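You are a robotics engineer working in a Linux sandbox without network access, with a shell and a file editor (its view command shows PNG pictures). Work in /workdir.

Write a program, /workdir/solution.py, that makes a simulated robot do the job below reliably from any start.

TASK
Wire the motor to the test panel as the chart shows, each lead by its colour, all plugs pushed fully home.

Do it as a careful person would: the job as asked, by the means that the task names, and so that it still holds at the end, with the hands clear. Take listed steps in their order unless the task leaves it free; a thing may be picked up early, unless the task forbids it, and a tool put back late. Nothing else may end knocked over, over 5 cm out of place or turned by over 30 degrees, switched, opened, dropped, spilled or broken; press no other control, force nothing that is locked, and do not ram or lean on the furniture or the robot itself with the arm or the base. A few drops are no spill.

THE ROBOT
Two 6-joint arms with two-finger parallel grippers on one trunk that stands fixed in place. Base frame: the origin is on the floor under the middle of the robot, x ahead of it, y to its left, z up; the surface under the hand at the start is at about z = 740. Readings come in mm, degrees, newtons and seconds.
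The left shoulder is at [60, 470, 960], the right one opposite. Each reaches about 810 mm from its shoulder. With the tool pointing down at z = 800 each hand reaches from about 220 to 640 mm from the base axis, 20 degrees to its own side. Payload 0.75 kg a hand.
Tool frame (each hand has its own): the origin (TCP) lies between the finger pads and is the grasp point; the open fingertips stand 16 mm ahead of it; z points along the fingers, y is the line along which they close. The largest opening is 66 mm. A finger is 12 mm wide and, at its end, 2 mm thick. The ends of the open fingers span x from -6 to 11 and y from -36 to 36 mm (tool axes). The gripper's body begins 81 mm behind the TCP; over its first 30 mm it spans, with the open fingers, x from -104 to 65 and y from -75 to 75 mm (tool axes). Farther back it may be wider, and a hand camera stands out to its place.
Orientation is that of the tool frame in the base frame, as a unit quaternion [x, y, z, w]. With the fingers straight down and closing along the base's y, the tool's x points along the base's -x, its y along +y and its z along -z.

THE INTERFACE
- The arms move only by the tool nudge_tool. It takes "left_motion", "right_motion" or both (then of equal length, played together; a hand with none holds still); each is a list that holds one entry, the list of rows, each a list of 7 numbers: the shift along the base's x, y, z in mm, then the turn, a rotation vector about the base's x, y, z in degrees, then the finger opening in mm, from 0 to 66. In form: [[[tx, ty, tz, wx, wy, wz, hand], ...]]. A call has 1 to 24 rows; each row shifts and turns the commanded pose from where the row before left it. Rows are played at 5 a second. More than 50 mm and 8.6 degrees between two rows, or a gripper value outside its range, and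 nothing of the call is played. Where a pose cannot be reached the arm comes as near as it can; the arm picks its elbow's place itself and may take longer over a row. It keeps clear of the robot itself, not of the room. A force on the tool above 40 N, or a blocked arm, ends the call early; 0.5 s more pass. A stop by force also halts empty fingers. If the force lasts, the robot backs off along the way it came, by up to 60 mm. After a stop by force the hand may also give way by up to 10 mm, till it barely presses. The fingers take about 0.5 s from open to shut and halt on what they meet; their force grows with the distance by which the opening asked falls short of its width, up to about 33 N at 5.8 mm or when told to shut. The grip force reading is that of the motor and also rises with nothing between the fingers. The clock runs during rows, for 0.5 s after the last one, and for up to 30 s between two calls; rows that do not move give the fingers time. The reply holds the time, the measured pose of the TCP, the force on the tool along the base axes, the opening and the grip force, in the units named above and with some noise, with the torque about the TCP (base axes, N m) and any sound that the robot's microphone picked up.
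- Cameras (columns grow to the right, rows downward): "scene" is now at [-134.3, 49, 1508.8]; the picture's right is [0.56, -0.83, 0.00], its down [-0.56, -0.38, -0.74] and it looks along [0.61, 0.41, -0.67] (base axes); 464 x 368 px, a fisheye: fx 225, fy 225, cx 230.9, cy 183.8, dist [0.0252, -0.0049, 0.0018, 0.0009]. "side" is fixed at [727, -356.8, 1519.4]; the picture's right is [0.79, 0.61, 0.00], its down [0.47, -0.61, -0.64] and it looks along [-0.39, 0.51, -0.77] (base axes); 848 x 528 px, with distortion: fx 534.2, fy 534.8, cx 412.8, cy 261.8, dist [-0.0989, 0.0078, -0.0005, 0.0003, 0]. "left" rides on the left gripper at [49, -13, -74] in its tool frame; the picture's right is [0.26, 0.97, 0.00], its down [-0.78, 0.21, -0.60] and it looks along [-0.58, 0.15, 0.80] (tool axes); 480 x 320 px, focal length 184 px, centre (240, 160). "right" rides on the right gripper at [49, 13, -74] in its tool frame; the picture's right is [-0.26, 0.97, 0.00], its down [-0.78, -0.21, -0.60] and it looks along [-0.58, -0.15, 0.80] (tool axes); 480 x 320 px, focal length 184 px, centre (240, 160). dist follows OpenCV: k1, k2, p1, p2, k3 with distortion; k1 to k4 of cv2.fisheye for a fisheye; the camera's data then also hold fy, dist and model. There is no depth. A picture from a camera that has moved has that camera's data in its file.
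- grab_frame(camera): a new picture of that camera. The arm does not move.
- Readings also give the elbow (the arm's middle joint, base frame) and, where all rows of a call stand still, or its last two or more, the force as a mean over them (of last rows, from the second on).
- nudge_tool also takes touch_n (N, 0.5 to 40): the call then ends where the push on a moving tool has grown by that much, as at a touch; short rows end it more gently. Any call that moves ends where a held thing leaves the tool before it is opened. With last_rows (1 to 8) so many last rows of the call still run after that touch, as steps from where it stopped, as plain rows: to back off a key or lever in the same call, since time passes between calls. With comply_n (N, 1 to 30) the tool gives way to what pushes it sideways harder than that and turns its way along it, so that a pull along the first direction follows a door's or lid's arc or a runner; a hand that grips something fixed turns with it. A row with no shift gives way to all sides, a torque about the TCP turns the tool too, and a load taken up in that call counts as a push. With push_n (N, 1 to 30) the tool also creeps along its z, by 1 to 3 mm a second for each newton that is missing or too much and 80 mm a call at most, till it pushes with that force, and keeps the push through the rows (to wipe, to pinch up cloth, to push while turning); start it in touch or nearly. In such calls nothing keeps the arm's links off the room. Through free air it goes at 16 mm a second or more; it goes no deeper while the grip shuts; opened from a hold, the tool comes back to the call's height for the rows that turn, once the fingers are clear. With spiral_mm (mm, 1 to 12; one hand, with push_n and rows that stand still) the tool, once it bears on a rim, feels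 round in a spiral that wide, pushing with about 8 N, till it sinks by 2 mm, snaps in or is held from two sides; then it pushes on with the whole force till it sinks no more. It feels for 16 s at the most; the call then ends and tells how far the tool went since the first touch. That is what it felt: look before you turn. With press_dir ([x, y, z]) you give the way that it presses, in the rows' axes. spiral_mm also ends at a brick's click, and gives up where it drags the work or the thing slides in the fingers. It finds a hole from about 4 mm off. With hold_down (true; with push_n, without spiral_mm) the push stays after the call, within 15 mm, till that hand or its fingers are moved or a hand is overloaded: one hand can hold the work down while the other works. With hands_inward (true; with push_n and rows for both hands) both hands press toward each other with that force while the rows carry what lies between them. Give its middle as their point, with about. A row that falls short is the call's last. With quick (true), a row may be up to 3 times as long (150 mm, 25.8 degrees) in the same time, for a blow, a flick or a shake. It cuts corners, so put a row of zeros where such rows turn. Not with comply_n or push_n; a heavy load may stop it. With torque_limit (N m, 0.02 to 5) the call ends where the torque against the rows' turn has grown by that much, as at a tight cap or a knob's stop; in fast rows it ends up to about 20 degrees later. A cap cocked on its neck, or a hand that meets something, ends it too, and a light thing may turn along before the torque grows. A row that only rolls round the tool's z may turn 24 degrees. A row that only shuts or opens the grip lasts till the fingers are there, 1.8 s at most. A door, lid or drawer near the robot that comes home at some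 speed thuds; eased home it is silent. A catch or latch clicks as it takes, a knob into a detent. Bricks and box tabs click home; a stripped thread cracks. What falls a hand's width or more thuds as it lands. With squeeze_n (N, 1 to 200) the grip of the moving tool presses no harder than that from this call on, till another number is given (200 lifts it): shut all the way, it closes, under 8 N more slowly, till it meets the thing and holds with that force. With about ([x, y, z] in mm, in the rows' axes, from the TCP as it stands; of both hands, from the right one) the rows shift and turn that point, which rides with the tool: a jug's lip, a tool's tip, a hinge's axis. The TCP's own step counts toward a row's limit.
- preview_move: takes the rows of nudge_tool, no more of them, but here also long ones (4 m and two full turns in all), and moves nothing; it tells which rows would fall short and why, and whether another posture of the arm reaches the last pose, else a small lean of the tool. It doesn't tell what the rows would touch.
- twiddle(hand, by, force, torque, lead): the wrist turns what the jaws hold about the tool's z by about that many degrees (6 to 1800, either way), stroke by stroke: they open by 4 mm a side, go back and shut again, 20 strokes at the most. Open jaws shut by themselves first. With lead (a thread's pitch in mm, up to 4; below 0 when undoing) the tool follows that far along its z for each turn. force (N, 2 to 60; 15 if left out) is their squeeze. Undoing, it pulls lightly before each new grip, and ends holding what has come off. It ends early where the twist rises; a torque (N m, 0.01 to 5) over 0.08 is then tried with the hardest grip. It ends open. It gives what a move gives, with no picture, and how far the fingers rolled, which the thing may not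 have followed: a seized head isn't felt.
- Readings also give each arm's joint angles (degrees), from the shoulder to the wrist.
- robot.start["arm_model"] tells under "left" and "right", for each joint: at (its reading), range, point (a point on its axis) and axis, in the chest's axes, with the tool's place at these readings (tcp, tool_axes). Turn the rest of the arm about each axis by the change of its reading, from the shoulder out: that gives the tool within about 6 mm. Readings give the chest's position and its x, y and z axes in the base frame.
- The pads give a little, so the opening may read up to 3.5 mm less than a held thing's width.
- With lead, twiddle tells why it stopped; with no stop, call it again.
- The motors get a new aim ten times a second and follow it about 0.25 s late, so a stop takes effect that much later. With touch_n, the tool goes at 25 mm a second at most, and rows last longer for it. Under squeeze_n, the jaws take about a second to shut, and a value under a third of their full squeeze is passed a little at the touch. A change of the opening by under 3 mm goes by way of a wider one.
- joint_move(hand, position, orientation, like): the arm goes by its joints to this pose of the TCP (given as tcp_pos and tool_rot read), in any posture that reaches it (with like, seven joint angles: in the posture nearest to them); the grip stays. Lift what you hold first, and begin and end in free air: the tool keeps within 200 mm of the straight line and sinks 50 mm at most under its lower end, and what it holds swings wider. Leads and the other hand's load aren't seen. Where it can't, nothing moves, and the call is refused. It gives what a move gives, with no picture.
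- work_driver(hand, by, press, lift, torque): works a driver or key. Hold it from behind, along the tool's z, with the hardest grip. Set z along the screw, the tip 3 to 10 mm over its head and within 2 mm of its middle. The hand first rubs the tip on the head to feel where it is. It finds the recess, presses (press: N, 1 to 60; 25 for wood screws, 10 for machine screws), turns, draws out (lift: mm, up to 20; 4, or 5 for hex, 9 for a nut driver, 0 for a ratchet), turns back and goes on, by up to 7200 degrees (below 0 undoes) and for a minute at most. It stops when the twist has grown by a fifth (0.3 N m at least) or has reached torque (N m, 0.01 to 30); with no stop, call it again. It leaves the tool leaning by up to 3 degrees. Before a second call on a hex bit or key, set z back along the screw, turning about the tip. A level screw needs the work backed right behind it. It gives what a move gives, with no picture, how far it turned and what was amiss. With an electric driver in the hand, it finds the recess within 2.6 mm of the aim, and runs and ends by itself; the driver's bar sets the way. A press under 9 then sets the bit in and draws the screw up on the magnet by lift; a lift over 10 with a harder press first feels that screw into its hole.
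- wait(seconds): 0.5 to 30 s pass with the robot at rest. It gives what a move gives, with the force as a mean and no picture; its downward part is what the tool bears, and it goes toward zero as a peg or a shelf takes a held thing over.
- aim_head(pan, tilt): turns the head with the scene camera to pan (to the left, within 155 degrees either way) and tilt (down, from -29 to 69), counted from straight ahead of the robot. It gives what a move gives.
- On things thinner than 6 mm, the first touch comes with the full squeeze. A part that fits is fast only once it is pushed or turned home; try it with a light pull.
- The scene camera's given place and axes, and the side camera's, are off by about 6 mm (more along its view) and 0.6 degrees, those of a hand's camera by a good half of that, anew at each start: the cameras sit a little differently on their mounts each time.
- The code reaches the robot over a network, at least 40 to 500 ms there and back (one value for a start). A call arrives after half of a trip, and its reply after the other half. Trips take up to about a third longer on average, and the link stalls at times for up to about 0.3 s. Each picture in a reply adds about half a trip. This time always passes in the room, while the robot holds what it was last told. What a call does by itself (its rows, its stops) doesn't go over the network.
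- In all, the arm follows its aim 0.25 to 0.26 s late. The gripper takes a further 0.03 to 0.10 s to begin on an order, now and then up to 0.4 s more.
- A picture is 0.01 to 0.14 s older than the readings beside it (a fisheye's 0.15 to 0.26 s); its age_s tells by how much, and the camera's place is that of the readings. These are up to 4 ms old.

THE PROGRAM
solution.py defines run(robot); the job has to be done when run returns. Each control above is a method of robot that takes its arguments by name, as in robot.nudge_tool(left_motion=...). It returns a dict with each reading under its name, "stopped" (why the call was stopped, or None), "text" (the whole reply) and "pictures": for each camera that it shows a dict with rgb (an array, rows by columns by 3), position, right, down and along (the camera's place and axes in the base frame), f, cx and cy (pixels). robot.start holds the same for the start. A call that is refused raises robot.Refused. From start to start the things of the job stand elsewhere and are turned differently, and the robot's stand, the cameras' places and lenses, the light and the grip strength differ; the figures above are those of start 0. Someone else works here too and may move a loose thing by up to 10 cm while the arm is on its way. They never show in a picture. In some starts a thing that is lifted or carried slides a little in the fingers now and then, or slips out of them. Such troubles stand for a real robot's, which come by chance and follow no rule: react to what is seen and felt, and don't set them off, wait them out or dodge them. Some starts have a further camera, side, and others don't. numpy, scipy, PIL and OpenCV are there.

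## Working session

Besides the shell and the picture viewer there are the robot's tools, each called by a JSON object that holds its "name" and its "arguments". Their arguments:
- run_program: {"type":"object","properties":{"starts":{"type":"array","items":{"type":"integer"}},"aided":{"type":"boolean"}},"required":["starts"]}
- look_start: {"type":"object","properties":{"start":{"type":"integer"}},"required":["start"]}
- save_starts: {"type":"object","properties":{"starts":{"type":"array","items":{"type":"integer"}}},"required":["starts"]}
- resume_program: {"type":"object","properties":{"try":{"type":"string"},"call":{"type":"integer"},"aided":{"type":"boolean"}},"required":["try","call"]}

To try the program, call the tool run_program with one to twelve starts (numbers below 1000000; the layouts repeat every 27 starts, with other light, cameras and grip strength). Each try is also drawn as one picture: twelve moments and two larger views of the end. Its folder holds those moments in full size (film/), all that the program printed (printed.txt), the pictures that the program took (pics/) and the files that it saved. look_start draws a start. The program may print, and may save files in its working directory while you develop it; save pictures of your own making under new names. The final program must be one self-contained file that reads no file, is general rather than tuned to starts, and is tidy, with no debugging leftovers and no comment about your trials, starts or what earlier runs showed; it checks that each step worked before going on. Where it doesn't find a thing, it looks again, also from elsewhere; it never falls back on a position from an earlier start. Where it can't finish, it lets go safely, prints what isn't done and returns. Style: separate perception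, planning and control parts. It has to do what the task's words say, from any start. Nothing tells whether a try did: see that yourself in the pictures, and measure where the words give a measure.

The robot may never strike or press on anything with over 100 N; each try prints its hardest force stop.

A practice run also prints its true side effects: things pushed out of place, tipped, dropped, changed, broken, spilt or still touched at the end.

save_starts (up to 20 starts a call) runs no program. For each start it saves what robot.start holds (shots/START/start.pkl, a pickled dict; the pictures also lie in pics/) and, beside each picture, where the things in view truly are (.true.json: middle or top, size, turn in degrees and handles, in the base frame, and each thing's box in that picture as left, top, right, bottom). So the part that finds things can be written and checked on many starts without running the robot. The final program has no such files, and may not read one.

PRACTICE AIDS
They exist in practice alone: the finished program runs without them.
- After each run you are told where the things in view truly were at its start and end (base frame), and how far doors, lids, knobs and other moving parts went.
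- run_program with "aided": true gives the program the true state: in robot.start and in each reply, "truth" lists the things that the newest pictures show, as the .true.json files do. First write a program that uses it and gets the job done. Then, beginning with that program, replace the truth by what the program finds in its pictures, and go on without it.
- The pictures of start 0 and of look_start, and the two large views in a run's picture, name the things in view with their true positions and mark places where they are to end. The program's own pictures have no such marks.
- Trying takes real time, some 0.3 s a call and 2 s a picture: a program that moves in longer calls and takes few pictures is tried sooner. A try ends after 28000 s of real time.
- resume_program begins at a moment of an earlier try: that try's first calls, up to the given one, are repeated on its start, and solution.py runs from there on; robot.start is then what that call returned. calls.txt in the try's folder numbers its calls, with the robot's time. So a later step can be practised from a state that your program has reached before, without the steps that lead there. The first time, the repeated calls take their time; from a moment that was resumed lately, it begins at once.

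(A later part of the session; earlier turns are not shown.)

```bash
cd /workdir && cat src/42_insertion.py src/50_task.py
```

```text
@dataclass
class Insertion:
    """A held plug that has been lined up with a socket, whose mouth is given as the arm reckons it."""
    arm: Arm
    hold: Plug
    mouth: np.ndarray
    heading: float

    def __post_init__(self):
        self.idle, self.heard = self.arm.force[2], len(self.arm.sounds)

    @property
    def offset(self):
        """Of the pin's tip from the mouth: towards the heading, across it, and up."""
        return (self.arm.pose.to_world(self.hold.tip) - self.mouth) @ about_z(self.heading)

    @property
    def depth(self):
        return -self.offset[2]

    @property
    def snapped(self):
        return self.arm.sounds[self.heard:][-1:] == ["snap"]

    def move(self, aside, depth, force=0.0):
        tip = self.mouth + about_z(self.heading) @ [*aside, -depth]
        free = self.arm.ease(upright_pose(self.hold, tip, self.heading), self.hold.tip, force)
        note('   move', np.array([*aside, depth, force]), 'at', self.offset, 'F', self.arm.force @ about_z(self.heading), true_near(self.mouth))  # dev
        return free

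    def enter(self, aside):
        """Lowers the pin lightly onto the socket; true if it slides in."""
        if not self.move(aside, -4):
            return False
        self.idle = (self.idle + self.arm.force[2]) / 2
        aside = aside - 0.4 * (self.offset[:2] - aside)
        return all(self.move(aside, depth, force) and self.depth > least
                   for depth, force, least in ((3, 0, -3), (6, 1, 2.2), (10, 2, 5.5)))

    def seat(self):
        """Pushes the plug on, harder step by step and always in line, and rocks it if it binds; true once it snaps."""
        rocking, bias = [(1.5, 0), (-1.5, 0), (0, 1.5), (0, -1.5), (0, 0)], np.zeros(2)
        deepest = min(PIN_LENGTH + 7, (self.hold.tip @ self.hold.axis - (FINGER_TIP @ self.hold.axis).max()) - 1)
        for _ in range(16):
            if self.snapped or not rocking or self.depth > deepest:
                break
            pressure = max(0.0, self.arm.force[2] - self.idle)
            bias = np.clip(bias - 0.4 * self.offset[:2], -3, 3)
            if not self.move(bias + (rocking.pop() if pressure > 15 else 0), self.depth + 2.5, min(pressure + 3, 22)):
                break
        self.arm.relax()
        return self.snapped


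# ======================================================================================
# Control: the job
# ======================================================================================

LEAST_HOLD_SCORE, LEAST_STANDING_SCORE = 0.47, 0.33
SEARCH = np.array([(0, 0), (0, 0), (2, 0), (-2, 0), (0, 2), (0, -2), (4, 0), (-4, 0)], float)      # where a pin tries for its hole


class Wiring:
    """Looks, picks, plugs in and checks, with one hand over the bench at a time."""

    def __init__(self, robot):
        self.robot, self.bench, self.calibration = robot, Bench(), Calibration()
        self.arms = {hand: Arm(robot, hand, self.calibration.errors[hand]) for hand in SIDE}
        self.mats = {}
        self.lost = []            # units that were not where they were thought to be
        self.unsure = set()       # sockets whose plugs may not be home
        self.arm = None           # the one that is over the bench
        self.last_view = None

    # ---- moving and looking

    def use(self, hand):
        if self.arm is not self.arms[hand]:
            self.park()
            self.arm = self.arms[hand]

    def park(self):
        if self.arm:
            self.go(PARKED[self.arm.hand])
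            self.arm = None

    def go(self, goal, opening=None, lowest=CRUISE_Z, step=45.0):
        arm = self.arm
        route = plan_route(self.bench, arm.hand, arm.command, goal, max(opening or 0, arm.width), lowest)
        return arm.travel(route, step, opening=opening)

    def view(self, thing=None):
        """A picture of the working hand, placed by a unit in it if one is named: (view, that unit's fit)."""
        view = self.arm.picture()
        view.place(self.arm.errors)
        fit = thing and self.calibration.observe(view, thing, self.bench.free_sockets)
        if fit and (fit.good or fit.in_view > 60):
            self.lost = [other for other in self.lost if other is not thing] + [thing] * (not fit.good)
        self.bench.read_colours(view, self.mats[view.hand])
        if fit: note('   fit', thing.name, fit.good, '%.0f/%d' % (fit.support, fit.in_view), self.arm.pose.step_to(view.tool), np.array(list(fit.rings.values())))  # dev
        self.last_view = view
        return view, fit

    def reckoned(self, point):
        """Where the arm reckons a point to be that its last view showed."""
        return self.arm.pose.to_world(self.last_view.tool.to_local(point))

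    def look_at(self, target, eye, hand=None):
        """A view of a place from about target + eye, by the given hand if that can get there."""
        plans = {name: plan_look(self.bench, name, arm.command, target, np.array(eye, float)) for name, arm in self.arms.items()}
        hand = min(plans, key=lambda name: plans[name][0] - 3 * (name == hand))
        if plans[hand][1] is None:
            return None
        self.use(hand)
        self.go(plans[hand][1], opening=66, lowest=890)
        view = self.view(self.bench.nearest_unit(target))[0]
        self.bench.note_leads(view)
        return view

    # ---- the panel and the motor

    def find_units(self, things):
        """Finds units with the head's camera, the hands out of its way."""
        self.park()
        for pan, tilt in ((3, 52), (-18, 46), (22, 46)):
            self.robot.aim_head(pan=pan, tilt=tilt)
            view = View(self.robot.grab_frame(camera="scene")["pictures"]["scene"])
            for thing in list(things):
                score, pose = search_unit(view, thing)
                note('scene', thing.name, score, pose and pose.at)  # dev
                if score > 0.58:
                    if not thing.pose or np.abs(thing.pose.step_to(pose) / [22, 22, 1, 1, 1, 6]).max() > 1:
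                        thing.pose = pose
                        self.calibration.doubt(thing, 10, 2)
                    things = [other for other in things if other is not thing]
            if not things:
                return True
        return False

    def find_motor_again(self):
        """If the motor was missed, it may have been moved."""
        motor = self.bench.motor
        if any(thing is motor for thing in self.lost):
            note('REFIND', 'motor')  # dev
            self.find_units([motor])
            self.look_at(motor.pose.at, (-120, 0, 220))

    def calibrate(self, hand):
        """Shows a hand's camera the units from several sides, to learn its mount and the arm's errors."""
        bench, side, views = self.bench, SIDE[hand], []
        self.use(hand)
        outer, inner = (bench.socket(name) for name in (("AMMETER IN", "SUPPLY NEUTRAL") if side > 0 else ("FIELD OUT", "LAMP OUT")))
        for target, eye, heading in ((outer - [90, 0, 0], (-30, 0, 270), 190), (outer + [10, 0, 0], (-150, 0, 170), 150),
                                     (outer + [30, -30 * side, 0], (-190, 0, 140), 185), (inner - [60, 0, 0], (-50, 0, 250), 240),
                                     (inner - [90, -40 * side, 0], (-30, -50 * side, 270), 100)):
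            headings = [side * (heading + aside) for aside in (0, 25, -25, 50)]
            tool = plan_look(bench, hand, PARKED[hand].turned(about_z(side * (heading - 180)), PARKED[hand].at),
                             target, np.array(eye, float), headings)[1]
            if tool and self.go(tool, opening=66, lowest=890):
                views.append(self.arm.picture())
        self.arm.errors.fitted_mount = fit_mount(hand, views)
        for view, thing in itertools.product(views, bench.units[::int(side)]):
            fit = self.calibration.observe(view, thing, bench.free_sockets)
            if fit: note('   cal', thing.name, fit.good, '%.0f/%d' % (fit.support, fit.in_view), self.arm.errors.values)  # dev
        self.mats[hand] = mat_colour(views, bench.panel)
        return views

    def survey(self):
        for hand, arm in self.arms.items():
            arm.travel([arm.command.shifted(UP * max(0, 980 - arm.command.at[2])), PARKED[hand]], opening=66)
        if not self.find_units(self.bench.units):
            return False
        views = self.calibrate("right") + self.calibrate("left")
        for view in views:
            view.place(self.calibration.errors[view.hand])
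            self.bench.read_colours(view, self.mats[view.hand])
            self.bench.note_leads(view)
        for colour in CHART:
            self.bench.loose[colour] = distinct([plug for view in views for plug in rough_plugs([view], colour, self.bench, True)], 28)[:2]
            tell(colour, self.bench.loose[colour])  # dev
        for view in views: show(view, sum(self.bench.loose.values(), []), 'survey')  # dev
        return True

    # ---- finding a plug

    def places_to_look(self, colour, sockets):
        """Where a loose plug of a colour should be, then all along the bench."""
        bench = self.bench
        anchors = [bench.socket(name) - [60, 0, DECK_HEIGHT] for name in CHART[colour] if name in bench.seated]
        if bench.loose[colour]:
            last = np.mean([plug.middle for plug in bench.loose[colour]], axis=0)
            for anchor in anchors:
                span = 60 + 0.55 * np.linalg.norm(np.subtract(*map(bench.socket, CHART[colour])))
                last = anchor + unit(last - anchor) * min(np.linalg.norm(last - anchor), span)
            yield last
        yield from anchors
        rows = bench.panel.pose.to_world(grid([-170, -30], np.arange(-480, 330, 160), [-DECK_HEIGHT]))
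        yield from sorted(rows, key=lambda place: abs(place[1] - bench.socket(sockets[0])[1]))

    def locate(self, colour, sockets):
        """The loose plugs of a colour as they lie now, and the views that show them."""
        bench = self.bench
        wanted = sum(name not in bench.seated for name in CHART[colour])
        expected = choose_plug(bench, bench.loose[colour], sockets)
        hand = expected[2].hand if expected else None
        for place in self.places_to_look(colour, sockets):
            view = self.look_at(place, (-70, 0, 270), hand)
            plugs = find_plugs([view], colour, bench)[:wanted] if view else []
            if view: tell(colour, plugs); show(view, plugs, 'look')  # dev
            if plugs:
                views, hand = [view], view.hand
                if len(plugs) < wanted or any(plug.score < 0.52 or abs(plug.axis[2]) > 0.01 for plug in plugs):
                    views += filter(None, [self.look_at(plugs[0].middle, (-40, 110 * SIDE[hand], 220), hand)])
                    plugs = find_plugs(views, colour, bench)[:wanted]
                    tell(colour, plugs); show(views[-1], plugs, 'look2')  # dev
                if plugs:
                    bench.loose[colour] = plugs
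                    return plugs, views
            hand = self.arm and self.arm.hand
        return [], []

    # ---- picking up and putting down

    def see_again(self, colour, plug, views):
        """Adds a view to those of a plug and finds it anew; where they disagree, the new view counts alone."""
        views[:] = views[-2:] + [self.view(self.bench.nearest_unit(plug.middle))[0]]
        plugs = [refine_plug(views, colour, plug, self.bench)]
        if plugs[0].score < 0.48:
            del views[:-1]
            plugs = find_plugs(views, colour, self.bench)
        plug = min(plugs, key=lambda other: np.linalg.norm(other.middle - plug.middle), default=None)
        tell(colour, [plug] if plug else []); show(views[-1], plugs, 'again%d' % len(views))  # dev
        return plug

    def reach_for(self, grasp, socket, see, shunned=()):
        """Brings the open fingers close to a plug, which see finds anew on the way.

        Gives the grasp as the arm reckons it, or None.
        """
        self.use(grasp.hand)
        arm, standoff = self.arm, 70
        if not self.go(grasp.tool.shifted(-grasp.onward * standoff + UP * 20), opening=44, lowest=880):
            return None
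        for _ in range(5):
            aim = grasp.tool.shifted(-grasp.onward * standoff)
            arm.arrive(aim, grasp.onward, opening=44 if standoff > 30 else 26)
            plug = see(grasp.plug)
            renewed = plug and plan_grasp(self.bench, plug, socket, [arm.hand], shunned, grasp.tool)[1]
            if not renewed:
                return None
            grasp, change = renewed, grasp.tool.step_to(renewed.tool)
            moved, twist = np.linalg.norm(change[:3]), np.linalg.norm(change[3:])
            note('   pick', grasp.style, grasp.jaws, 'moved %.1f twist %.1f' % (moved, twist))  # dev
            if standoff < 30 and moved < 7 and twist < 9:
                grasp.plug = Plug(self.reckoned(plug.middle) + plug.axis * BODY_MIDDLE, plug.axis)
                return grasp
            standoff = 24
            if moved > 25 or twist > 30:
                standoff = 70
                arm.shift(UP * 30)
                self.go(grasp.tool.shifted(-grasp.onward * standoff + UP * 20), lowest=830)
        return None

    def shut_on(self, grasp):
        """Shuts the fingers on the plug that they have reached for; gives how it should then sit in them."""
        arm, plug = self.arm, grasp.plug
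        arm.opening = grasp.opening
        arm.trim(grasp.hold.middle, plug.middle - grasp.onward * 20, grasp.onward, 1.5)
        ahead = (plug.middle - arm.pose.to_world(grasp.hold.middle)) @ grasp.onward
        went = arm.feel_along(grasp.onward, ahead, 7 if grasp.grounded else 1)
        short = ahead - went if grasp.grounded and went and abs(ahead - went) < 5 else 0
        note('   down', plug.middle - arm.pose.to_world(grasp.hold.middle), 'F', arm.force)  # dev
        if went is not None:
            arm.relax()
        if not arm.grip(0):
            arm.grip(0)
        held = plug.placed(arm.pose.shifted(grasp.onward * short).inverse())
        axis = unit(held.axis * [1, 0, 1])
        note('   shut', arm.width, 'F', arm.force, 'middle', held.middle)  # dev
        return Plug(held.middle * [1, 0, 1] + axis * BODY_MIDDLE, axis)

    def pick(self, colour, grasp):
        """Takes and lifts the plug that the fingers have reached for; gives how it sits in them, or None."""
        arm, hold = self.arm, self.shut_on(grasp)
        if not self.holding():
            arm.grip(grasp.opening)
        arm.shift(-grasp.onward * 38, step=10)
        if self.holding():
            return self.see_hold(colour, hold)[0]
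        arm.shift(UP * 30, opening=30)
        return None

    def see_hold(self, colour, hold, socket=None):
        """How a held plug sits now, and where the arm reckons a socket's mouth to be, if that can be told."""
        view, fit = self.view(socket and self.bench.unit_of(socket))
        seen = max((fit_hold(view, colour, hold, doubt) for doubt in (0.7, 3.0)),
                   key=lambda found: found.score - 0.005 * np.linalg.norm(found.tip - hold.tip))
        tell_hold(self, view, colour, hold, seen, socket)  # dev
        return seen, self.reckoned(self.bench.socket(socket)) if fit and fit.good else None

    def holding(self):
        return self.arm.opening == 0 and 7 < self.arm.width < 17

    def put_down(self, colour, hold, socket):
        """Lays the held plug on the table, where it can be taken for its socket."""
        arm = self.arm
        tool = plan_put_down(self.bench, arm.hand, arm.pose, hold, colour, socket)
        note('put down', tool and (hold.placed(tool).middle, heading_of(hold.placed(tool).axis)))  # dev
        if tool and self.go(tool.shifted(UP * 40), lowest=790, step=30):
            arm.arrive(tool.shifted(UP * 16), -UP)
            low = min(hold.placed(arm.pose).middle[2] - BODY_RADIUS, hand_points(arm.pose, 12)[0][:, 2].min())
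            arm.feel_along(-UP, low - TABLE_Z, 1)
        self.bench.loose[colour] = [hold.placed(arm.pose)]
        arm.grip(26)
        arm.shift(UP * 50)

    # ---- plugging in

    def line_up(self, colour, hold, socket):
        """Brings a held plug upright over its socket: (how it sits now, the insertion or None)."""
        arm, mouth, height = self.arm, self.bench.socket(socket), 13
        for _ in range(4):
            heading = plan_insertion(self.bench, arm.hand, hold, socket, arm.pose)[1]
            if heading is None or not self.holding():
                break
            arm.arrive(upright_pose(hold, mouth + UP * height, heading), -UP)
            hold, seen = self.see_hold(colour, hold, socket)
            if hold.score < LEAST_HOLD_SCORE or not self.holding():
                break
            if seen is None:
                height += 10
                continue
            mouth, height, insertion = seen, 11, Insertion(arm, hold, seen, heading)
            note('   miss', insertion.offset, 'tilt %.1f' % angle_between(hold.placed(arm.pose).axis, -UP))  # dev
            if np.linalg.norm(insertion.offset - UP * 12) < 6 and angle_between(hold.placed(arm.pose).axis, -UP) < 4:
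                return hold, insertion
        return hold, None

    def let_go(self):
        self.arm.grip(22)
        self.arm.shift(-self.arm.command.axes[:, 2] * 55, step=14)

    def see_standing(self, colour, socket, view=None):
        """The plug that stands in a socket, or None; what is known of the bench follows suit."""
        view = view or self.view(self.bench.unit_of(socket))[0]
        plug = fit_standing(view, colour, self.bench.socket(socket))
        note('   standing', socket, 'rise %.1f' % (plug.tip - self.bench.home(socket).tip)[2], 'tilt %.0f sc %.2f' % (angle_between(plug.axis, -UP), plug.score), true_near(self.bench.socket(socket))); show(view, [plug], 'stand ' + socket)  # dev
        if plug.score > LEAST_STANDING_SCORE:
            self.bench.seated[socket] = colour
            return plug
        self.bench.seated.pop(socket, None)
        self.unsure.discard(socket)
        return None

    def insert(self, colour, hold, socket):
        """Carries a held plug to its socket and pushes it in; true if it is left standing there."""
        arm, bench = self.arm, self.bench
        heading = plan_insertion(bench, arm.hand, hold, socket, arm.pose)[1]
        note('insert', socket, heading)  # dev
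        if heading is not None and hold.score > LEAST_HOLD_SCORE:
            hover = upright_pose(hold, bench.socket(socket) + UP * 34, heading)
            self.go(hover, lowest=hover.at[2], step=30)
            for aside in SEARCH:
                hold, insertion = self.line_up(colour, hold, socket)
                if not insertion:
                    break
                if insertion.enter(aside):
                    insertion.seat()
                    self.let_go()
                    note('PUSHED', arm.hand, colour, socket, insertion.snapped)  # dev
                    bench.seated[socket] = colour
                    if insertion.snapped: self.see_standing(colour, socket); bench.seated[socket] = colour  # dev
                    if not insertion.snapped:
                        self.unsure.add(socket)
                        self.press_home(colour, socket)
                    return socket in bench.seated
                note('RIM', colour, socket)  # dev
                insertion.move(aside, -8)
        if self.holding():
            self.put_down(colour, hold, socket)
        else:
            arm.shift(UP * 30, opening=30)
        return False

    def press_home(self, colour, socket):
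        """Takes a plug that stands in its socket anew, free of strain, and pushes it on."""
        for _ in range(2):
            plug = self.see_standing(colour, socket)
            note('PRESS', colour, socket)  # dev
            grasp = plug and plan_grasp(self.bench, plug, socket)[1]
            grasp = grasp and self.reach_for(grasp, socket, lambda _: self.see_standing(colour, socket))
            if not grasp:
                return
            mouth = self.reckoned(self.bench.socket(socket))
            insertion = Insertion(self.arm, self.shut_on(grasp), mouth, heading_of(np.cross(UP, self.arm.pose.axes[:, 1])))
            if self.holding():
                insertion.seat()
            self.let_go()
            if insertion.snapped:
                self.unsure.discard(socket)
                return

    def connect(self, colour, sockets):
        """Gets a loose plug of a colour into one of the sockets."""
        shunned = []
        for _ in range(5):
            self.find_motor_again()
            plugs, views = self.locate(colour, sockets)
            choice = choose_plug(self.bench, plugs, sockets, shunned)
            if not choice:
                note('NO GRASP' if plugs else 'NOT FOUND', colour)  # dev
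                return
            plug, socket, planned = choice
            note('PICK', colour, socket, planned.hand, planned.style, planned.jaws, plug.middle)  # dev
            grasp = self.reach_for(planned, socket, lambda last: self.see_again(colour, last, views), shunned)
            hold = grasp and self.pick(colour, grasp)
            if not hold:
                shunned.append((planned.hand, planned.style))
                note('MISSED', colour)  # dev
                continue
            self.bench.loose[colour] = [other for other in plugs if other is not plug]
            if self.insert(colour, hold, socket):
                note('HOME', colour, socket)  # dev
                return
            note('FAILED', colour, socket)  # dev

    def inspect(self):
        """Looks at every socket, and pushes on the plugs that stand proud."""
        bench = self.bench
        for thing in bench.units:
            names = list(thing.sockets)
            for pair in zip(names[::2], names[1::2]):
                middle = np.mean([bench.socket(name) for name in pair], axis=0)
                view = self.look_at(middle + UP * 5, thing.pose.axes @ [-125, 0, 115], self.arm and self.arm.hand)
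                for name in pair if view else ():
                    plug = self.see_standing(COLOUR_OF[name], name, view)
                    if plug and (name in self.unsure or plug.tip[2] > bench.home(name).tip[2] + 4):
                        self.press_home(COLOUR_OF[name], name)

    def run(self):
        if not self.survey():
            print("Not done: the panel or the motor could not be found.")
            return
        for _ in range(2):
            for colour, sockets in WIRING_ORDER:
                free = [name for name in sockets if name not in self.bench.seated]
                if _L.clock > LIMIT: break  # dev
                if free:
                    self.connect(colour, free)
            self.inspect()
            if _L.clock > LIMIT: break  # dev
            if not self.bench.free_sockets and not self.unsure:
                break
        self.park()
        print("free:", self.bench.free_sockets, self.unsure)


def run(robot):
    Wiring(robot).run()
```

```bash
cd /workdir; cat dev/wrap.py; cat dev/ed.py; cat nt.sh ev.sh; ls dev runs | head -150
```

```text
# ---- dev wrapper (not part of the final program)
import pickle as _pk, time as _tm, traceback as _tb
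np.set_printoptions(precision=1, suppress=True, linewidth=200)
class _Log:
    def __init__(s, r):
        s._r = r; s.start = r.start; s.Refused = r.Refused; s.n = 0; s.clock = r.start.get('clock', 0); s.t0 = _tm.time(); s.truth = None
        s.f = open('log.pkl', 'wb'); s._put(('start', {}, r.start)); s.notes = open('notes.txt', 'w'); s.shown = open('shown.pkl', 'wb'); s.brief = []; s.state = open('state.pkl', 'wb')
    def _put(s, e):
        _pk.dump(e, s.f); s.f.flush()
    def __getattr__(s, name):
        f = getattr(s._r, name)
        def g(**k):
            if s.clock > LIMIT + 200: raise TimeoutError
            t = _tm.time(); r = f(**k); r['wall'] = _tm.time() - t; s.n += 1; s.clock = r.get('clock', s.clock)
            s.truth = r.get('truth')
            s._put((name, k, r))
            if r.get('stopped') or r.get('heard') or any('out of reach' in a for a in r):
                note('   !', r.get('stopped'), r.get('heard'), [(a, r[a]) for a in r if 'out of reach' in a])
            return r
        return g
_run = run
_L = None
def note(*a):
    print('[%d %.0fs]' % (_L.n, _L.clock), *a, file=_L.notes, flush=True)
    if a[0] in ('MISSED', 'FAILED', 'NO GRASP', 'NOT FOUND', 'PRESS', 'REFIND'): _L.brief.append('%s %s@%d' % (a[0], a[1], _L.n))
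def _true(colour): return [(np.array(t['centre']), t.get('tilt')) for t in _L.truth or [] if t['name'] == colour + ' plug']
def _err(colour, p):
    T = _true(colour)
    if not T: return ''
    c, tilt = min(T, key=lambda t: np.linalg.norm(t[0] - p.at(28.))); return 'true %s tilt %s err %s' % (c, tilt, p.at(28.) - c)
def true_near(p):
    T = [t for t in _L.truth or [] if 'plug' in t['name']]
    if not T: return ''
    t = min(T, key=lambda t: np.linalg.norm(t['centre'] - p - UP * 20)); return 'true %s %s' % (np.array(t['centre']), t.get('tilt'))
def tell(colour, plugs):
    for p in plugs: note('  ', colour, p.middle, 'hd %.0f dip %.0f sc %.2f bu %.2f room %d %d' % (heading_of(p.axis), -np.degrees(np.arcsin(p.axis[2])), p.score, p.buried, *p.room), _err(colour, p))
    if not plugs: note('  ', colour, 'none', _true(colour))
def tell_hold(w, v, colour, a, b, socket=None):
    ang = lambda h: np.degrees(np.arctan2(h.axis[0], h.axis[2])); d = b.tip - a.tip
    note('   hold w %.1f tip' % w.arm.width, b.tip, 'slant %.1f->%.1f along %.1f across %.1f sc %.2f' % (ang(a), ang(b), d @ a.axis, d @ np.cross(a.axis, [0, 1, 0]), b.score), _err(colour, b.placed(v.tool)))
    show(v, [b.placed(v.tool)], 'hold', socket and round_edge(w.bench.socket(socket), RING_RADIUS, 16).points)
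def show(v, plugs, label, pts=None):
    L = []
    for pl in plugs:
        sd = unit(np.cross(pl.axis, pl.middle - v.camera.at)); o = [(0, 2), (18, 2), (18, 6), (46, 6), (56, 2.5)]
        L.append(v.project(np.array([pl.at(s) + sd * t for s, t in o] + [pl.at(s) - sd * t for s, t in o[::-1]])))
    if pts is not None: L.append(v.project(pts))
    b = _W.bench; fl = lambda p: (p.at, p.axes)
    _pk.dump(dict(n=getattr(v, 'n', 0), label=label, hand=v.hand, width=v.width, tool=fl(v.tool), mount=fl(v.mount), units=[fl(u.pose) for u in b.units], seated=dict(b.seated), mat=_W.mats[v.hand], plugs=[(p.tip, p.axis, p.score) for p in plugs]), _L.state); _L.state.flush()
    _pk.dump((_L.n, label, cv2.imencode('.jpg', v.rgb[..., ::-1].astype('u1'), [1, 92])[1], L), _L.shown); _L.shown.flush()
_init, _picture = Wiring.__init__, Arm.picture
def _i(self, robot):
    global _W
    _W = self; _init(self, robot)
def _p(self):
    v = _picture(self); v.n = _L.n; return v
Wiring.__init__, Arm.picture = _i, _p
def run(robot):
    global _L
    _L = _Log(robot)
    try: _run(_L)
    except Exception: print(_tb.format_exc()[-900:]); note(_tb.format_exc())
    finally:
        _L.f.close(); print(_L.brief, 'wall %.0f cpu %.0f' % (_tm.time() - _L.t0, _tm.process_time()))

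def sub(f,a,b,n=1):
    f='/workdir/'+f; s=open(f).read(); assert s.count(a)>=1,(f,a); open(f,'w').write(s.replace(a,b) if n==0 else s.replace(a,b,n))
def cut(f,a,b,new):
    f='/workdir/'+f; s=open(f).read(); i=s.index(a); j=s.index(b,i) if b else len(s); open(f,'w').write(s[:i]+new+s[j:])
G,V,ED,H,U,P,B,PL,A,T=['src/'+n+'.py' for n in '10_geometry 20_view 21_edges 22_hand 24_units 26_plugs 28_bench 30_planning 40_arm 50_task'.split()]
#!/bin/bash
# nt.sh start lo hi [exclude]: notes between calls
d=$(ls -d runs/*_start$1 runs/$1 2>/dev/null | tail -1)
awk -v lo=$2 -v hi=$3 '{n=substr($1,2)+0} n>=lo&&n<=hi' $d/notes.txt | grep -vE "${4:-^$}" | sed 's/  */ /g' | cut -c1-190
#!/bin/bash
# ev.sh RUNNO [pattern]: key events per start
for d in runs/$1_start*; do echo "== $d"; grep -E "${2:-PICK|MISSED|FAILED|NO GRASP|NOT FOUND|put down|! [^N]|pop|Error|PRESS|RIM|REFIND}" $d/notes.txt | grep -v 'push told' | sed 's/  */ /g' | cut -c1-${3:-110}; done
dev:
an.py
ba.py
base.py
e1.py
e2.py
e3.py
e4.py
e5.py
e6.py
ed.py
load.py
mk.py
new_hold.py
smoke.py
t1.py
t10.py
t11.py
t12.py
t13.py
t14.py
t15.py
t16.py
t17.py
t18.py
t19.py
t2.py
t20.py
t21.py
t22.py
t23.py
t24.py
t25.py
t26.py
t27.py
t28.py
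t29.py
t3.py
t30.py
t31.py
t32.py
t33.py
t34.py
t35.py
t4.py
t5.py
t6.py
t7.py
t8.py
t9.py
wrap.py

runs:
003_start0
004_start0
005_start0
006_start0
007_start0
008_start0
009_start0
010_start1
010_start2
010_start3
010_start4
010_start5
010_start6
011_start0
011_start1
011_start2
011_start3
012_start0
012_start1
012_start2
012_start3
012_start4
012_start5
013_start1
013_start2
013_start3
013_start4
013_start5
013_start6
014_start0
014_start1
014_start2
014_start3
014_start4
014_start5
014_start6
014_start7
```

```bash
cd /workdir && ./ev.sh 014 'MISSED|FAILED|NO GRASP|NOT FOUND|! [^N]|pop|Error|PRESS|RIM|REFIND|PUSHED.*False' 90; cat dev/t33.py; cat dev/t34.py dev/t35.py; cat dev/load.py dev/mk.py dev/smoke.py
```

```text
== runs/014_start0
[74 116s] RIM red SUPPLY LIVE
[89 140s] FAILED red SUPPLY LIVE
[172 273s] RIM green FIELD OUT
[256 435s] FAILED black ROTOR OUT
[327 543s] PUSHED left yellow LAMP IN False
[328 543s] PRESS yellow LAMP IN
[410 700s] FAILED blue FIELD IN
[447 752s] PRESS yellow LAMP IN
[458 788s] PRESS yellow LAMP IN
== runs/014_start1
[307 499s] MISSED blue
[321 539s] ! stopped in row 4 (right hand): the held thing left the tool; the commanded po
[322 540s] MISSED blue
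[331 569s] MISSED blue
[342 614s] MISSED blue
[350 645s] MISSED blue
[373 717s] MISSED blue
[382 748s] MISSED blue
[390 776s] MISSED blue
[397 797s] MISSED blue
[405 827s] MISSED blue
== runs/014_start2
[76 132s] RIM red AMMETER IN
[201 334s] RIM black ROTOR OUT
[207 344s] RIM black ROTOR OUT
[263 431s] PUSHED left yellow LAMP IN False
[264 431s] PRESS yellow LAMP IN
[288 504s] FAILED black SUPPLY NEUTRAL
[378 660s] FAILED blue FIELD IN
[399 692s] RIM blue FIELD IN
[414 718s] FAILED blue FIELD IN
[452 778s] PRESS yellow LAMP IN
[463 818s] PRESS yellow LAMP IN
== runs/014_start3
[49 92s] RIM red AMMETER IN
[180 310s] RIM blue LAMP OUT
[186 321s] RIM blue LAMP OUT
[192 332s] RIM blue LAMP OUT
[198 343s] RIM blue LAMP OUT
[204 355s] RIM blue LAMP OUT
[210 366s] RIM blue LAMP OUT
[216 379s] RIM blue LAMP OUT
[222 390s] RIM blue LAMP OUT
[229 409s] FAILED blue LAMP OUT
[253 450s] RIM blue LAMP OUT
[292 523s] RIM black ROTOR OUT
[298 533s] RIM black ROTOR OUT
[334 594s] FAILED yellow LAMP IN
AttributeError: 'NoneType' object has no attribute 'hand'
== runs/014_start4
[73 127s] RIM red SUPPLY LIVE
[337 563s] FAILED blue FIELD IN
[368 615s] FAILED blue FIELD IN
[390 656s] RIM blue FIELD IN
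== runs/014_start5
[167 257s] RIM blue LAMP OUT
[173 267s] RIM blue LAMP OUT
[179 277s] RIM blue LAMP OUT
[185 286s] RIM blue LAMP OUT
[191 296s] RIM blue LAMP OUT
[197 305s] RIM blue LAMP OUT
[203 315s] RIM blue LAMP OUT
[209 324s] RIM blue LAMP OUT
[216 340s] FAILED blue LAMP OUT
[268 423s] RIM black ROTOR OUT
[276 435s] RIM black ROTOR OUT
[349 541s] RIM black SUPPLY NEUTRAL
[426 662s] FAILED blue FIELD IN
[455 706s] FAILED blue FIELD IN
[487 756s] FAILED blue FIELD IN
[518 802s] FAILED blue FIELD IN
[559 860s] PUSHED right blue FIELD IN False
[560 860s] PRESS blue FIELD IN
[572 909s] PRESS blue FIELD IN
[583 953s] PRESS blue FIELD IN
== runs/014_start6
[136 218s] RIM green FIELD OUT
[143 228s] RIM green FIELD OUT
[150 239s] RIM green FIELD OUT
[235 363s] FAILED black ROTOR OUT
[258 406s] FAILED black ROTOR OUT
[285 464s] FAILED black ROTOR OUT
[313 511s] FAILED black ROTOR OUT
[336 549s] FAILED black ROTOR OUT
[374 603s] PUSHED left yellow LAMP IN False
[375 603s] PRESS yellow LAMP IN
[399 666s] RIM black SUPPLY NEUTRAL
[405 675s] RIM black SUPPLY NEUTRAL
[468 772s] FAILED blue FIELD IN
[498 822s] FAILED blue FIELD IN
[529 869s] FAILED blue FIELD IN
[559 919s] FAILED blue FIELD IN
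[599 977s] PRESS yellow LAMP IN
[638 1102s] FAILED black ROTOR OUT
[679 1175s] PRESS yellow LAMP IN
== runs/014_start7
[262 383s] RIM black SUPPLY NEUTRAL
# per insertion: hold 'through' by prior, by vision, and what the socket says
exec(open('/workdir/dev/load.py').read())
import re,os
num=lambda s:np.array([float(x) for x in re.findall(r'-?\d+\.?\d*',s)])
def thr(p,s): s=np.radians(s); return -p[0]*np.cos(s)+p[2]*np.sin(s)
for d in sorted(glob.glob(f'/workdir/runs/{sys.argv[1]}_start*')):
    rows=[];H=[];M=[]
    for l in open(d+'/notes.txt'):
        if ']' not in l: continue
        n=l[1:l.index(' ')]; b=l[l.index(']')+1:].strip()
        if b.startswith('pick'): st=num(b)[:3]
        if b.startswith('feel'): beh=num(b)[2]
        if b.startswith('shut'): v=num(b); w=v[0]; mid=v[4:7]; H=[]; rim=0
        if b.startswith('hold'): v=num(b); H.append(v)
        if b.startswith('insert'): hd=num(b)[-1] if len(num(b)) else 0
        if b.startswith('miss'): M=[]
        if b.startswith('RIM'): rim+=1
        if b.startswith('move'): M.append(num(b))
        if b.startswith('PUSHED'): what=b.split()[1:]; 
        if b.startswith('FAILED') and rim: print(d[-1],n,b,st,'beh',beh,'w',w,'prior %.1f'%thr(mid,H[0][4]),'vis',np.array([thr(h[1:4],h[5]) for h in H]).round(1),'rim',rim); M=[]
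        if b.startswith('standing') and M:
            t=num(b[b.index('true'):]); M=np.array(M); R=about_z(hd); I=M[M[:,6]<-5]
            e=((I[:,10:13]-t[:3])@R)[:,:2]-I[:,4:6]
            print(d[-1],n,what[0][0],what[1][:3],what[-1][0],'%d,%d'%tuple(st[:2]),'beh %.0f'%beh,'w',w,'prior %.1f'%thr(mid,H[0][4]),'vis %.1f %.1f'%tuple(thr(h[1:4],h[5]) for h in (H[0],H[-1])),'sc %.2f'%H[-1][8],'err',e.mean(0).round(1),'tilt %.0f'%I[:,13].mean(),'n',len(M),'F %.0f'%M[:,9].max(),'rim',rim); M=[]
exec(open('/workdir/dev/load.py').read())
import os
R=[]
for d in sorted(glob.glob('/workdir/runs/014_start*')):
    run=os.path.basename(d); ns={int(l[1:l.index(' ')]) for l in open(d+'/notes.txt') if ' arrive [' in l}
    for m in moves(run):
        if m['i'] in ns and len(m['Q'])>4:
            K=KINEMATICS[m['h']]; q=m['qi']; way=np.sign(m['Q'][-1]-m['Q'][-4])
            R.append((int(run[-1]),SIDE[m['h']],q,way,m['Q'][-1]-q))
pickle.dump(R,open('/workdir/tmp/arr.pkl','wb'))
exec(open('/workdir/dev/load.py').read())
R=pickle.load(open('/workdir/tmp/arr.pkl','rb'))
def feats(side,q):
    K=KINEMATICS['left' if side>0 else 'right']
    def H(q):
        p=K.pose(q); w=p.at-p.axes[:,2]*HAND_LENGTH; e=np.cos(np.radians(q[1]+ELBOW_OFFSET))
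        return np.array([e,np.cos(np.radians(q[1]+q[2])),p.axes[2,2],p.axes[2,0]])
    return np.array([(H(q)-H(q+d*.1))*573 for d in np.eye(6)])
F=np.array([feats(r[1],r[2]) for r in R]); W=np.array([r[3] for r in R]); Y=np.array([r[4] for r in R]); S=np.array([r[0]*2+(r[1]>0) for r in R])
print(len(R))
for j in range(6):
    use={0:[],1:[0,1,2],2:[1,2],3:[2,3],4:[2,3],5:[3]}[j]; f=F[:,j][:,use]
    A=np.column_stack([f,W[:,j]]); c=np.linalg.lstsq(A,Y[:,j],rcond=None)[0]; e=Y[:,j]-A@c
    sag=f@c[:-1]; A2=np.column_stack([f,W[:,j],W[:,j]*np.abs(sag)]); c2=np.linalg.lstsq(A2,Y[:,j],rcond=None)[0]; e2=Y[:,j]-A2@c2
    print(j,'raw sd %.2f'%(Y[:,j]-W[:,j]*FRICTION[j]).std(),c,'sd %.2f'%e.std(),c2,'sd %.2f'%e2.std(),'way+ %.2f'%(W[:,j]>0).mean(),'\n   ',np.array([e2[S==s].mean() for s in np.unique(S)]),'within %.2f'%np.mean([e2[S==s].std() for s in np.unique(S)]))
import glob,pickle,sys,time,json
sys.path.insert(0,'/workdir')
from mont import mont
for f in sorted(glob.glob('/workdir/src/*.py')): exec(compile(open(f).read(),f,'exec'))
np.set_printoptions(precision=2,suppress=True,linewidth=200)
def truth_of(s):
    T={}
    for f in glob.glob(f'/workdir/shots/{s}/pics/*.true.json'):
        for t in json.load(open(f))['things']: T[(t['name'],tuple(t['centre']))]=t
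    return list(T.values())
def load(run):
    f=open(f'/workdir/runs/{run}/log.pkl','rb'); L=[]
    while True:
        try: e=pickle.load(f)
        except Exception: return L
        if isinstance(e,list): return e
        L.append(e)
def hand_pics(run):
    last={}; out=[]
    for i,(n,k,r) in enumerate(load(run)):
        last.update({a:b for a,b in r.items() if a!='pictures'})
        if n=='grab_frame' and k['camera'] in SIDE:
            h=k['camera']
            out.append(dict(run=run,i=i,h=h,pic=r['pictures'][h],pose=Pose(np.array(last[h+'_tcp_pos']),Rotation.from_quat(last[h+'_tool_rot']).as_matrix()),w=last[h+'_width'],q=np.delete(np.array(last[h+'_joint angles']),2),truth=r.get('truth'),F=np.array(last[h+'_force'])))
    return out
def bgr(p): return np.ascontiguousarray(np.asarray(p['rgb'] if isinstance(p,dict) else p)[...,::-1]).astype('u1')
COL=dict(red=(0,0,255),yellow=(0,255,255),blue=(255,100,0),green=(0,255,0),black=(255,255,255))
def draw(im,v,pl,c=(255,0,255),k=1,txt=True):
    sd=unit(np.cross(pl.axis,pl.middle-v.camera.at))
    o=[(0,2),(18,2),(18,6),(46,6),(56,2.5)]; pts=np.array([pl.at(s)+sd*t for s,t in o]+[pl.at(s)-sd*t for s,t in o[::-1]])
    u=(v.project(pts)+.5)*k-.5
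    if np.abs(u).max()<5000:
        cv2.polylines(im,[np.round(u*8).astype('i4')],True,c,1,cv2.LINE_AA,3)
        if txt: cv2.putText(im,'%.2f z%.0f'%(pl.score,pl.middle[2]),tuple(u[0].astype(int)),0,.4,c)
def moves(run):
    L=load(run); rd=lambda r,h: Pose(np.array(r[h+'_tcp_pos'],float),Rotation.from_quat(r[h+'_tool_rot']).as_matrix())
    sent={h:rd(L[0][2],h) for h in SIDE}; out=[]
    for i,(n,k,r) in enumerate(L):
        if n!='nudge_tool': continue
        for h in SIDE:
            if h+'_motion' in k:
                Q=[KINEMATICS[h].joints(sent[h])]
                for row in k[h+'_motion'][0]:
                    sent[h]=Pose(sent[h].at+row[:3],turn(row[3:6])@sent[h].axes); Q.append(KINEMATICS[h].joints(sent[h]))
                if r['stopped']: sent[h]=rd(r,h)
                out.append(dict(i=i,h=h,Q=np.array(Q),sent=sent[h],pose=rd(r,h),q=np.delete(np.array(r[h+'_joint angles']),2),qi=KINEMATICS[h].joints(rd(r,h)),r=r,k=k))
    return out

class Replay:
    """stands in for the robot: serves the logged replies in order"""
    class Refused(Exception): pass
    def __init__(s,run,stop=1e9): s.L=load(run); s.start=s.L[0][2]; s.n=0; s.stop=stop
    def __getattr__(s,name):
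        def g(**k):
            s.n+=1
            if s.n>s.stop or s.n>=len(s.L): raise StopIteration
            assert s.L[s.n][0]==name,(s.n,name,s.L[s.n][0]); return s.L[s.n][2]
        return g

def states(run,labels=None,L=None):
    """shown views, placed as the program had them"""
    L=L or load(run); f=open(f'/workdir/runs/{run}/state.pkl','rb')
    while True:
        try: s=pickle.load(f)
        except Exception: return
        if labels and not s['label'].startswith(tuple(labels)): continue
        r=L[s['n']][2]; v=HandView(r['pictures'][s['hand']],s['hand'],s['width'])
        class E:
            true_pose=staticmethod(lambda r:Pose(*s['tool'])); mount=staticmethod(lambda:Pose(*s['mount']))
        v.place(E); v.n=s['n']; v.truth=r.get('truth'); v.label=s['label']; v.run=run; v.mat=s['mat']
        b=Bench()
        for u,p in zip(b.units,s['units']): u.pose=Pose(*p)
        b.seated=s['seated']; v.bench=b; v.plugs=[Plug(*p) for p in s['plugs']]; v.extra=s
        yield v
def cached(name,keep=lambda s:True):
    f=open(f'/workdir/tmp/{name}.pkl','rb')
    while True:
        try: s=pickle.load(f)
        except Exception: return
        if not keep(s): continue
        v=HandView(s['pic'],s['hand'],s['width'])
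        class E:
            true_pose=staticmethod(lambda r:Pose(*s['tool'])); mount=staticmethod(lambda:Pose(*s['mount']))
        v.place(E); b=Bench()
        for k in ('n','truth','label','run','mat','colour'): setattr(v,k,s[k])
        for u,p in zip(b.units,s['units']): u.pose=Pose(*p)
        b.seated=s['seated']; v.bench=b; v.plugs=[Plug(*p) for p in s['plugs']]; b.read_colours(v,v.mat)
        yield v
def true_of(v,p,colour=None):
    T=[t for t in v.truth if t['name']==(colour or v.colour)+' plug']
    return min(T,key=lambda t:np.linalg.norm(t['centre']-p.at(28.))) if T else None
# mk.py out labels runs...: cache views for offline tests
exec(open('/workdir/dev/load.py').read())
import re
out=open('/workdir/tmp/'+sys.argv[1]+'.pkl','wb'); c=0
for run in sys.argv[3:]:
    L=load(run); col={}; cur=None
    for l in open(f'/workdir/runs/{run}/notes.txt'):
        m=re.match(r'\[(\d+) \d+s\] +(?:PICK )?(red|green|blue|black|yellow) ',l)
        if m: cur=m.group(2)
        m=re.match(r'\[(\d+) ',l)
        if m and not 'PICK' in l: col[int(m.group(1))]=cur
    f=open(f'/workdir/runs/{run}/state.pkl','rb')
    while True:
        try: s=pickle.load(f)
        except Exception: break
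        if s['label'].startswith(tuple(sys.argv[2].split(','))):
            r=L[s['n']][2]; s.update(pic=r['pictures'][s['hand']],truth=r.get('truth'),run=run,colour=col.get(s['n'])); pickle.dump(s,out); c+=1
print(c)
# crude smoke test: logged pictures are served for whatever is asked; moves are taken as perfect
exec(open('/workdir/dev/load.py').read())
import os; os.makedirs('/workdir/tmp/smoke',exist_ok=True); os.chdir('/workdir/tmp/smoke')
class Fake:
    class Refused(Exception): pass
    def __init__(s,run):
        s.L=load(run); s.start=s.L[0][2]; s.st=dict(s.start); s.st.pop('pictures'); s.clock=0
        s.p={h:Pose(np.array(s.start[h+'_tcp_pos']),Rotation.from_quat(s.start[h+'_tool_rot']).as_matrix()) for h in SIDE}
    def aim_head(s,**k): return dict(s.st)
    def wait(s,**k): return dict(s.st)
    def nudge_tool(s,**k):
        s.st['heard']=None
        for h in SIDE:
            for row in k.get(h+'_motion',[[]])[0]:
                s.p[h]=Pose(s.p[h].at+row[:3],turn(row[3:6])@s.p[h].axes); s.st[h+'_width']=max(10.4,row[6]); s.clock+=.2
                if row[6]==0 and 790<s.p[h].at[2]<812 and -3<row[2]<0: s.st['heard']='snap'
            s.st[h+'_tcp_pos']=s.p[h].at; s.st[h+'_tool_rot']=Rotation.from_matrix(s.p[h].axes).as_quat()
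        s.clock+=.7; s.st['clock']=s.clock; return dict(s.st,stopped=None)
    def grab_frame(s,camera):
        R=[r for n,k,r in s.L[1:] if n=='grab_frame' and k['camera']==camera]
        if camera not in SIDE: return R[0]
        c=s.p[camera].carry(nominal_mount(camera))
        return min(R,key=lambda r:np.linalg.norm(c.step_to(View(r['pictures'][camera]).camera)))
exec(open('/workdir/solution.py').read()); LIMIT=float(sys.argv[2]); run(Fake(sys.argv[1]))
```

```bash
cd /workdir && ls runs/014_start4 runs/014_start4/film; ./nt.sh 014_start4 40 75
```

```text
runs/014_start4:
calls.txt
film
film.png
log.pkl
notes.txt
pics
printed.txt
shown.pkl
solution.py
state.pkl

runs/014_start4/film:
00_0s.png
01_18s.png
02_63s.png
03_87s.png
04_131s.png
05_167s.png
06_236s.png
07_296s.png
08_409s.png
09_512s.png
10_671s.png
11_711s.png
[40 72s] arrive [-1.5 -0.8 -6. 0.9 0.9 1.3]
[41 72s] fit panel True 83/113 [ 0.2 0.8 -1. 0.2 0. 0.2] [0.7 0.8]
[41 72s] hold w 10.4 tip [29.4 0.2 33.3] slant 51.6->50.9 along 0.0 across 0.0 sc 0.59 true [558. 256. 819.] tilt 2 err [ 0.5 2.8 -0.9]
[41 72s] miss [ 0.9 -1.9 6.1] tilt 1.7
[42 76s] arrive [ 0.5 -0.2 0.2 -0.2 -0.1 0.1]
[43 76s] fit panel True 78/110 [-0.1 0.7 -1.2 0.1 0.1 0.1] [0.7 0.7]
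[43 76s] hold w 10.4 tip [29.5 0.1 33. ] slant 50.9->51.5 along -0.1 across -0.3 sc 0.63 true [560. 254. 824.] tilt 1 err [-0.1 3.3 -0.6]
[43 76s] miss [-0.1 0.5 11.4] tilt 0.6
[44 78s] move [ 0. 0. -4. 0.] at [ 0.2 -0.6 3.6] F [-1.5 0.1 2.3] true [559. 255. 817.] 1
[45 79s] move [-0.1 0.2 3. 0. ] at [ 0.5 0.2 -2.3] F [ 3.3 -1.4 3.2] true [559. 255. 811.] 1
[46 80s] move [-0.1 0.2 6. 1. ] at [-0.6 0. -4.8] F [ 3.6 -0.7 3.3] true [560. 255. 809.] 1
[47 81s] move [-0.1 0.2 10. 2. ] at [-0.2 -0.1 -9.2] F [ 1.6 -1.8 5.2] true [560. 255. 804.] 1
[48 83s] move [ 0.1 0. 11.7 5.8] at [ 0.4 -0.5 -12.5] F [-3.9 2. 4.4] true [559. 255. 801.] 2
[49 84s] move [-0.1 0.2 15. 5. ] at [ 0.2 -0.5 -13. ] F [ 4.2 -2.2 10.2] true [559. 255. 801.] 2
[50 86s] ! None snap []
[50 86s] move [-0.2 0.4 15.5 10.8] at [ 0.3 -0. -17.3] F [-4. 0.4 8.7] true [559. 255. 796.] 2
[53 89s] PUSHED left red AMMETER IN True
[54 89s] fit panel True 93/140 [-0.6 0.4 -0.8 0.1 0.1 0.1] [0.7 0.7]
[54 89s] standing AMMETER IN rise 1.3 tilt 1 sc 0.73 true [560. 255. 796.] 1
[54 89s] HOME red AMMETER IN
[56 94s] fit panel True 66/80 [-0.1 0.5 0.5 0.1 -0. 0. ] [0.8]
[56 94s] red [484.2 280.7 746. ] hd 140 dip -0 sc 0.71 bu 0.00 room 20 20 true [480. 281. 751.] tilt 69 err [ 0.3 2.9 -5. ]
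[56 94s] PICK red SUPPLY LIVE left (62, -22, 12) (12, 12) [484.2 280.7 746. ]
[58 104s] arrive [-0.1 0.7 1. 0.1 0.1 0.1]
[59 104s] fit panel False 29/38 [0. 0. 0. 0. 0. 0.] []
[59 104s] red [480.7 281. 752. ] hd 134 dip 21 sc 0.78 bu 0.00 room 20 20 true [480. 281. 751.] tilt 69 err [-2.5 3.3 -0.8]
[59 104s] pick (50, -30, 0) (12, 12) moved 6.6 twist 13.8
[60 108s] arrive [-1.1 1.9 0.2 -0.1 0.3 -0.4]
[61 108s] red [481.7 280.1 752.6] hd 135 dip 19 sc 0.83 bu 0.00 room 20 8 true [480. 281. 751.] tilt 69 err [-1.7 2.5 -0.1]
[61 108s] pick (50, -30, 0) (12, 6) moved 3.5 twist 2.4
[62 112s] trim was [ 4.2 0.8 -2.4] now [0.2 0.7 1.3] True
[63 113s] feel 18.2 of 19.2: behind 1.7 [ 1.3 -1.8 1.9]
[64 114s] feel 20.7 of 19.2: behind 1.9 [ 0.9 -1.2 2.7]
[64 114s] down [0.6 1.1 0.2] F [ 0.9 -1.2 2.7]
[65 115s] shut 10.4 F [-4.6 1.9 4. ] middle [ 4.8 -1.6 11.5]
[67 117s] hold w 10.4 tip [30. 0.1 32.9] slant 52.3->46.3 along 0.1 across 1.5 sc 0.74 true [468. 273. 765.] tilt 68 err [-1.8 1.8 1.4]
[67 117s] insert SUPPLY LIVE -179.77647766333448
[69 123s] arrive [ 0.8 -1.7 -4.6 0.1 -0.1 0.4]
[70 123s] fit panel True 70/118 [ 0.1 0.2 -0.7 -0. -0.1 -0.1] [0.6 0.7]
[70 123s] hold w 10.4 tip [30.6 -0.1 31.3] slant 46.3->47.6 along -0.6 across -1.6 sc 0.71 true [561. 123. 821.] tilt 1 err [-0.7 2.8 -0.5]
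[70 123s] miss [0.8 1.7 8.5] tilt 1.1
[71 125s] move [ 0. 0. -4. 0.] at [-0.3 0.6 4.7] F [-0.5 1. 2.1] true [561. 125. 818.] 0
[72 126s] move [ 0.1 -0.2 3. 0. ] at [ 0.1 0.3 -1.5] F [0.5 1.2 3.5] true [561. 125. 812.] 1
[73 127s] move [ 0.1 -0.2 6. 1. ] at [-0. 0.4 -1.7] F [ 4.9 -1.4 7.2] true [561. 125. 811.] 1
[73 127s] RIM red SUPPLY LIVE
[74 131s] move [ 0. 0. -8. 0.] at [0.4 0.1 5.7] F [-0. -0.6 -4.4] true [561. 125. 819.] 0
[75 133s] arrive [-0.5 -0.5 0.9 0. -0. 0.1]
```

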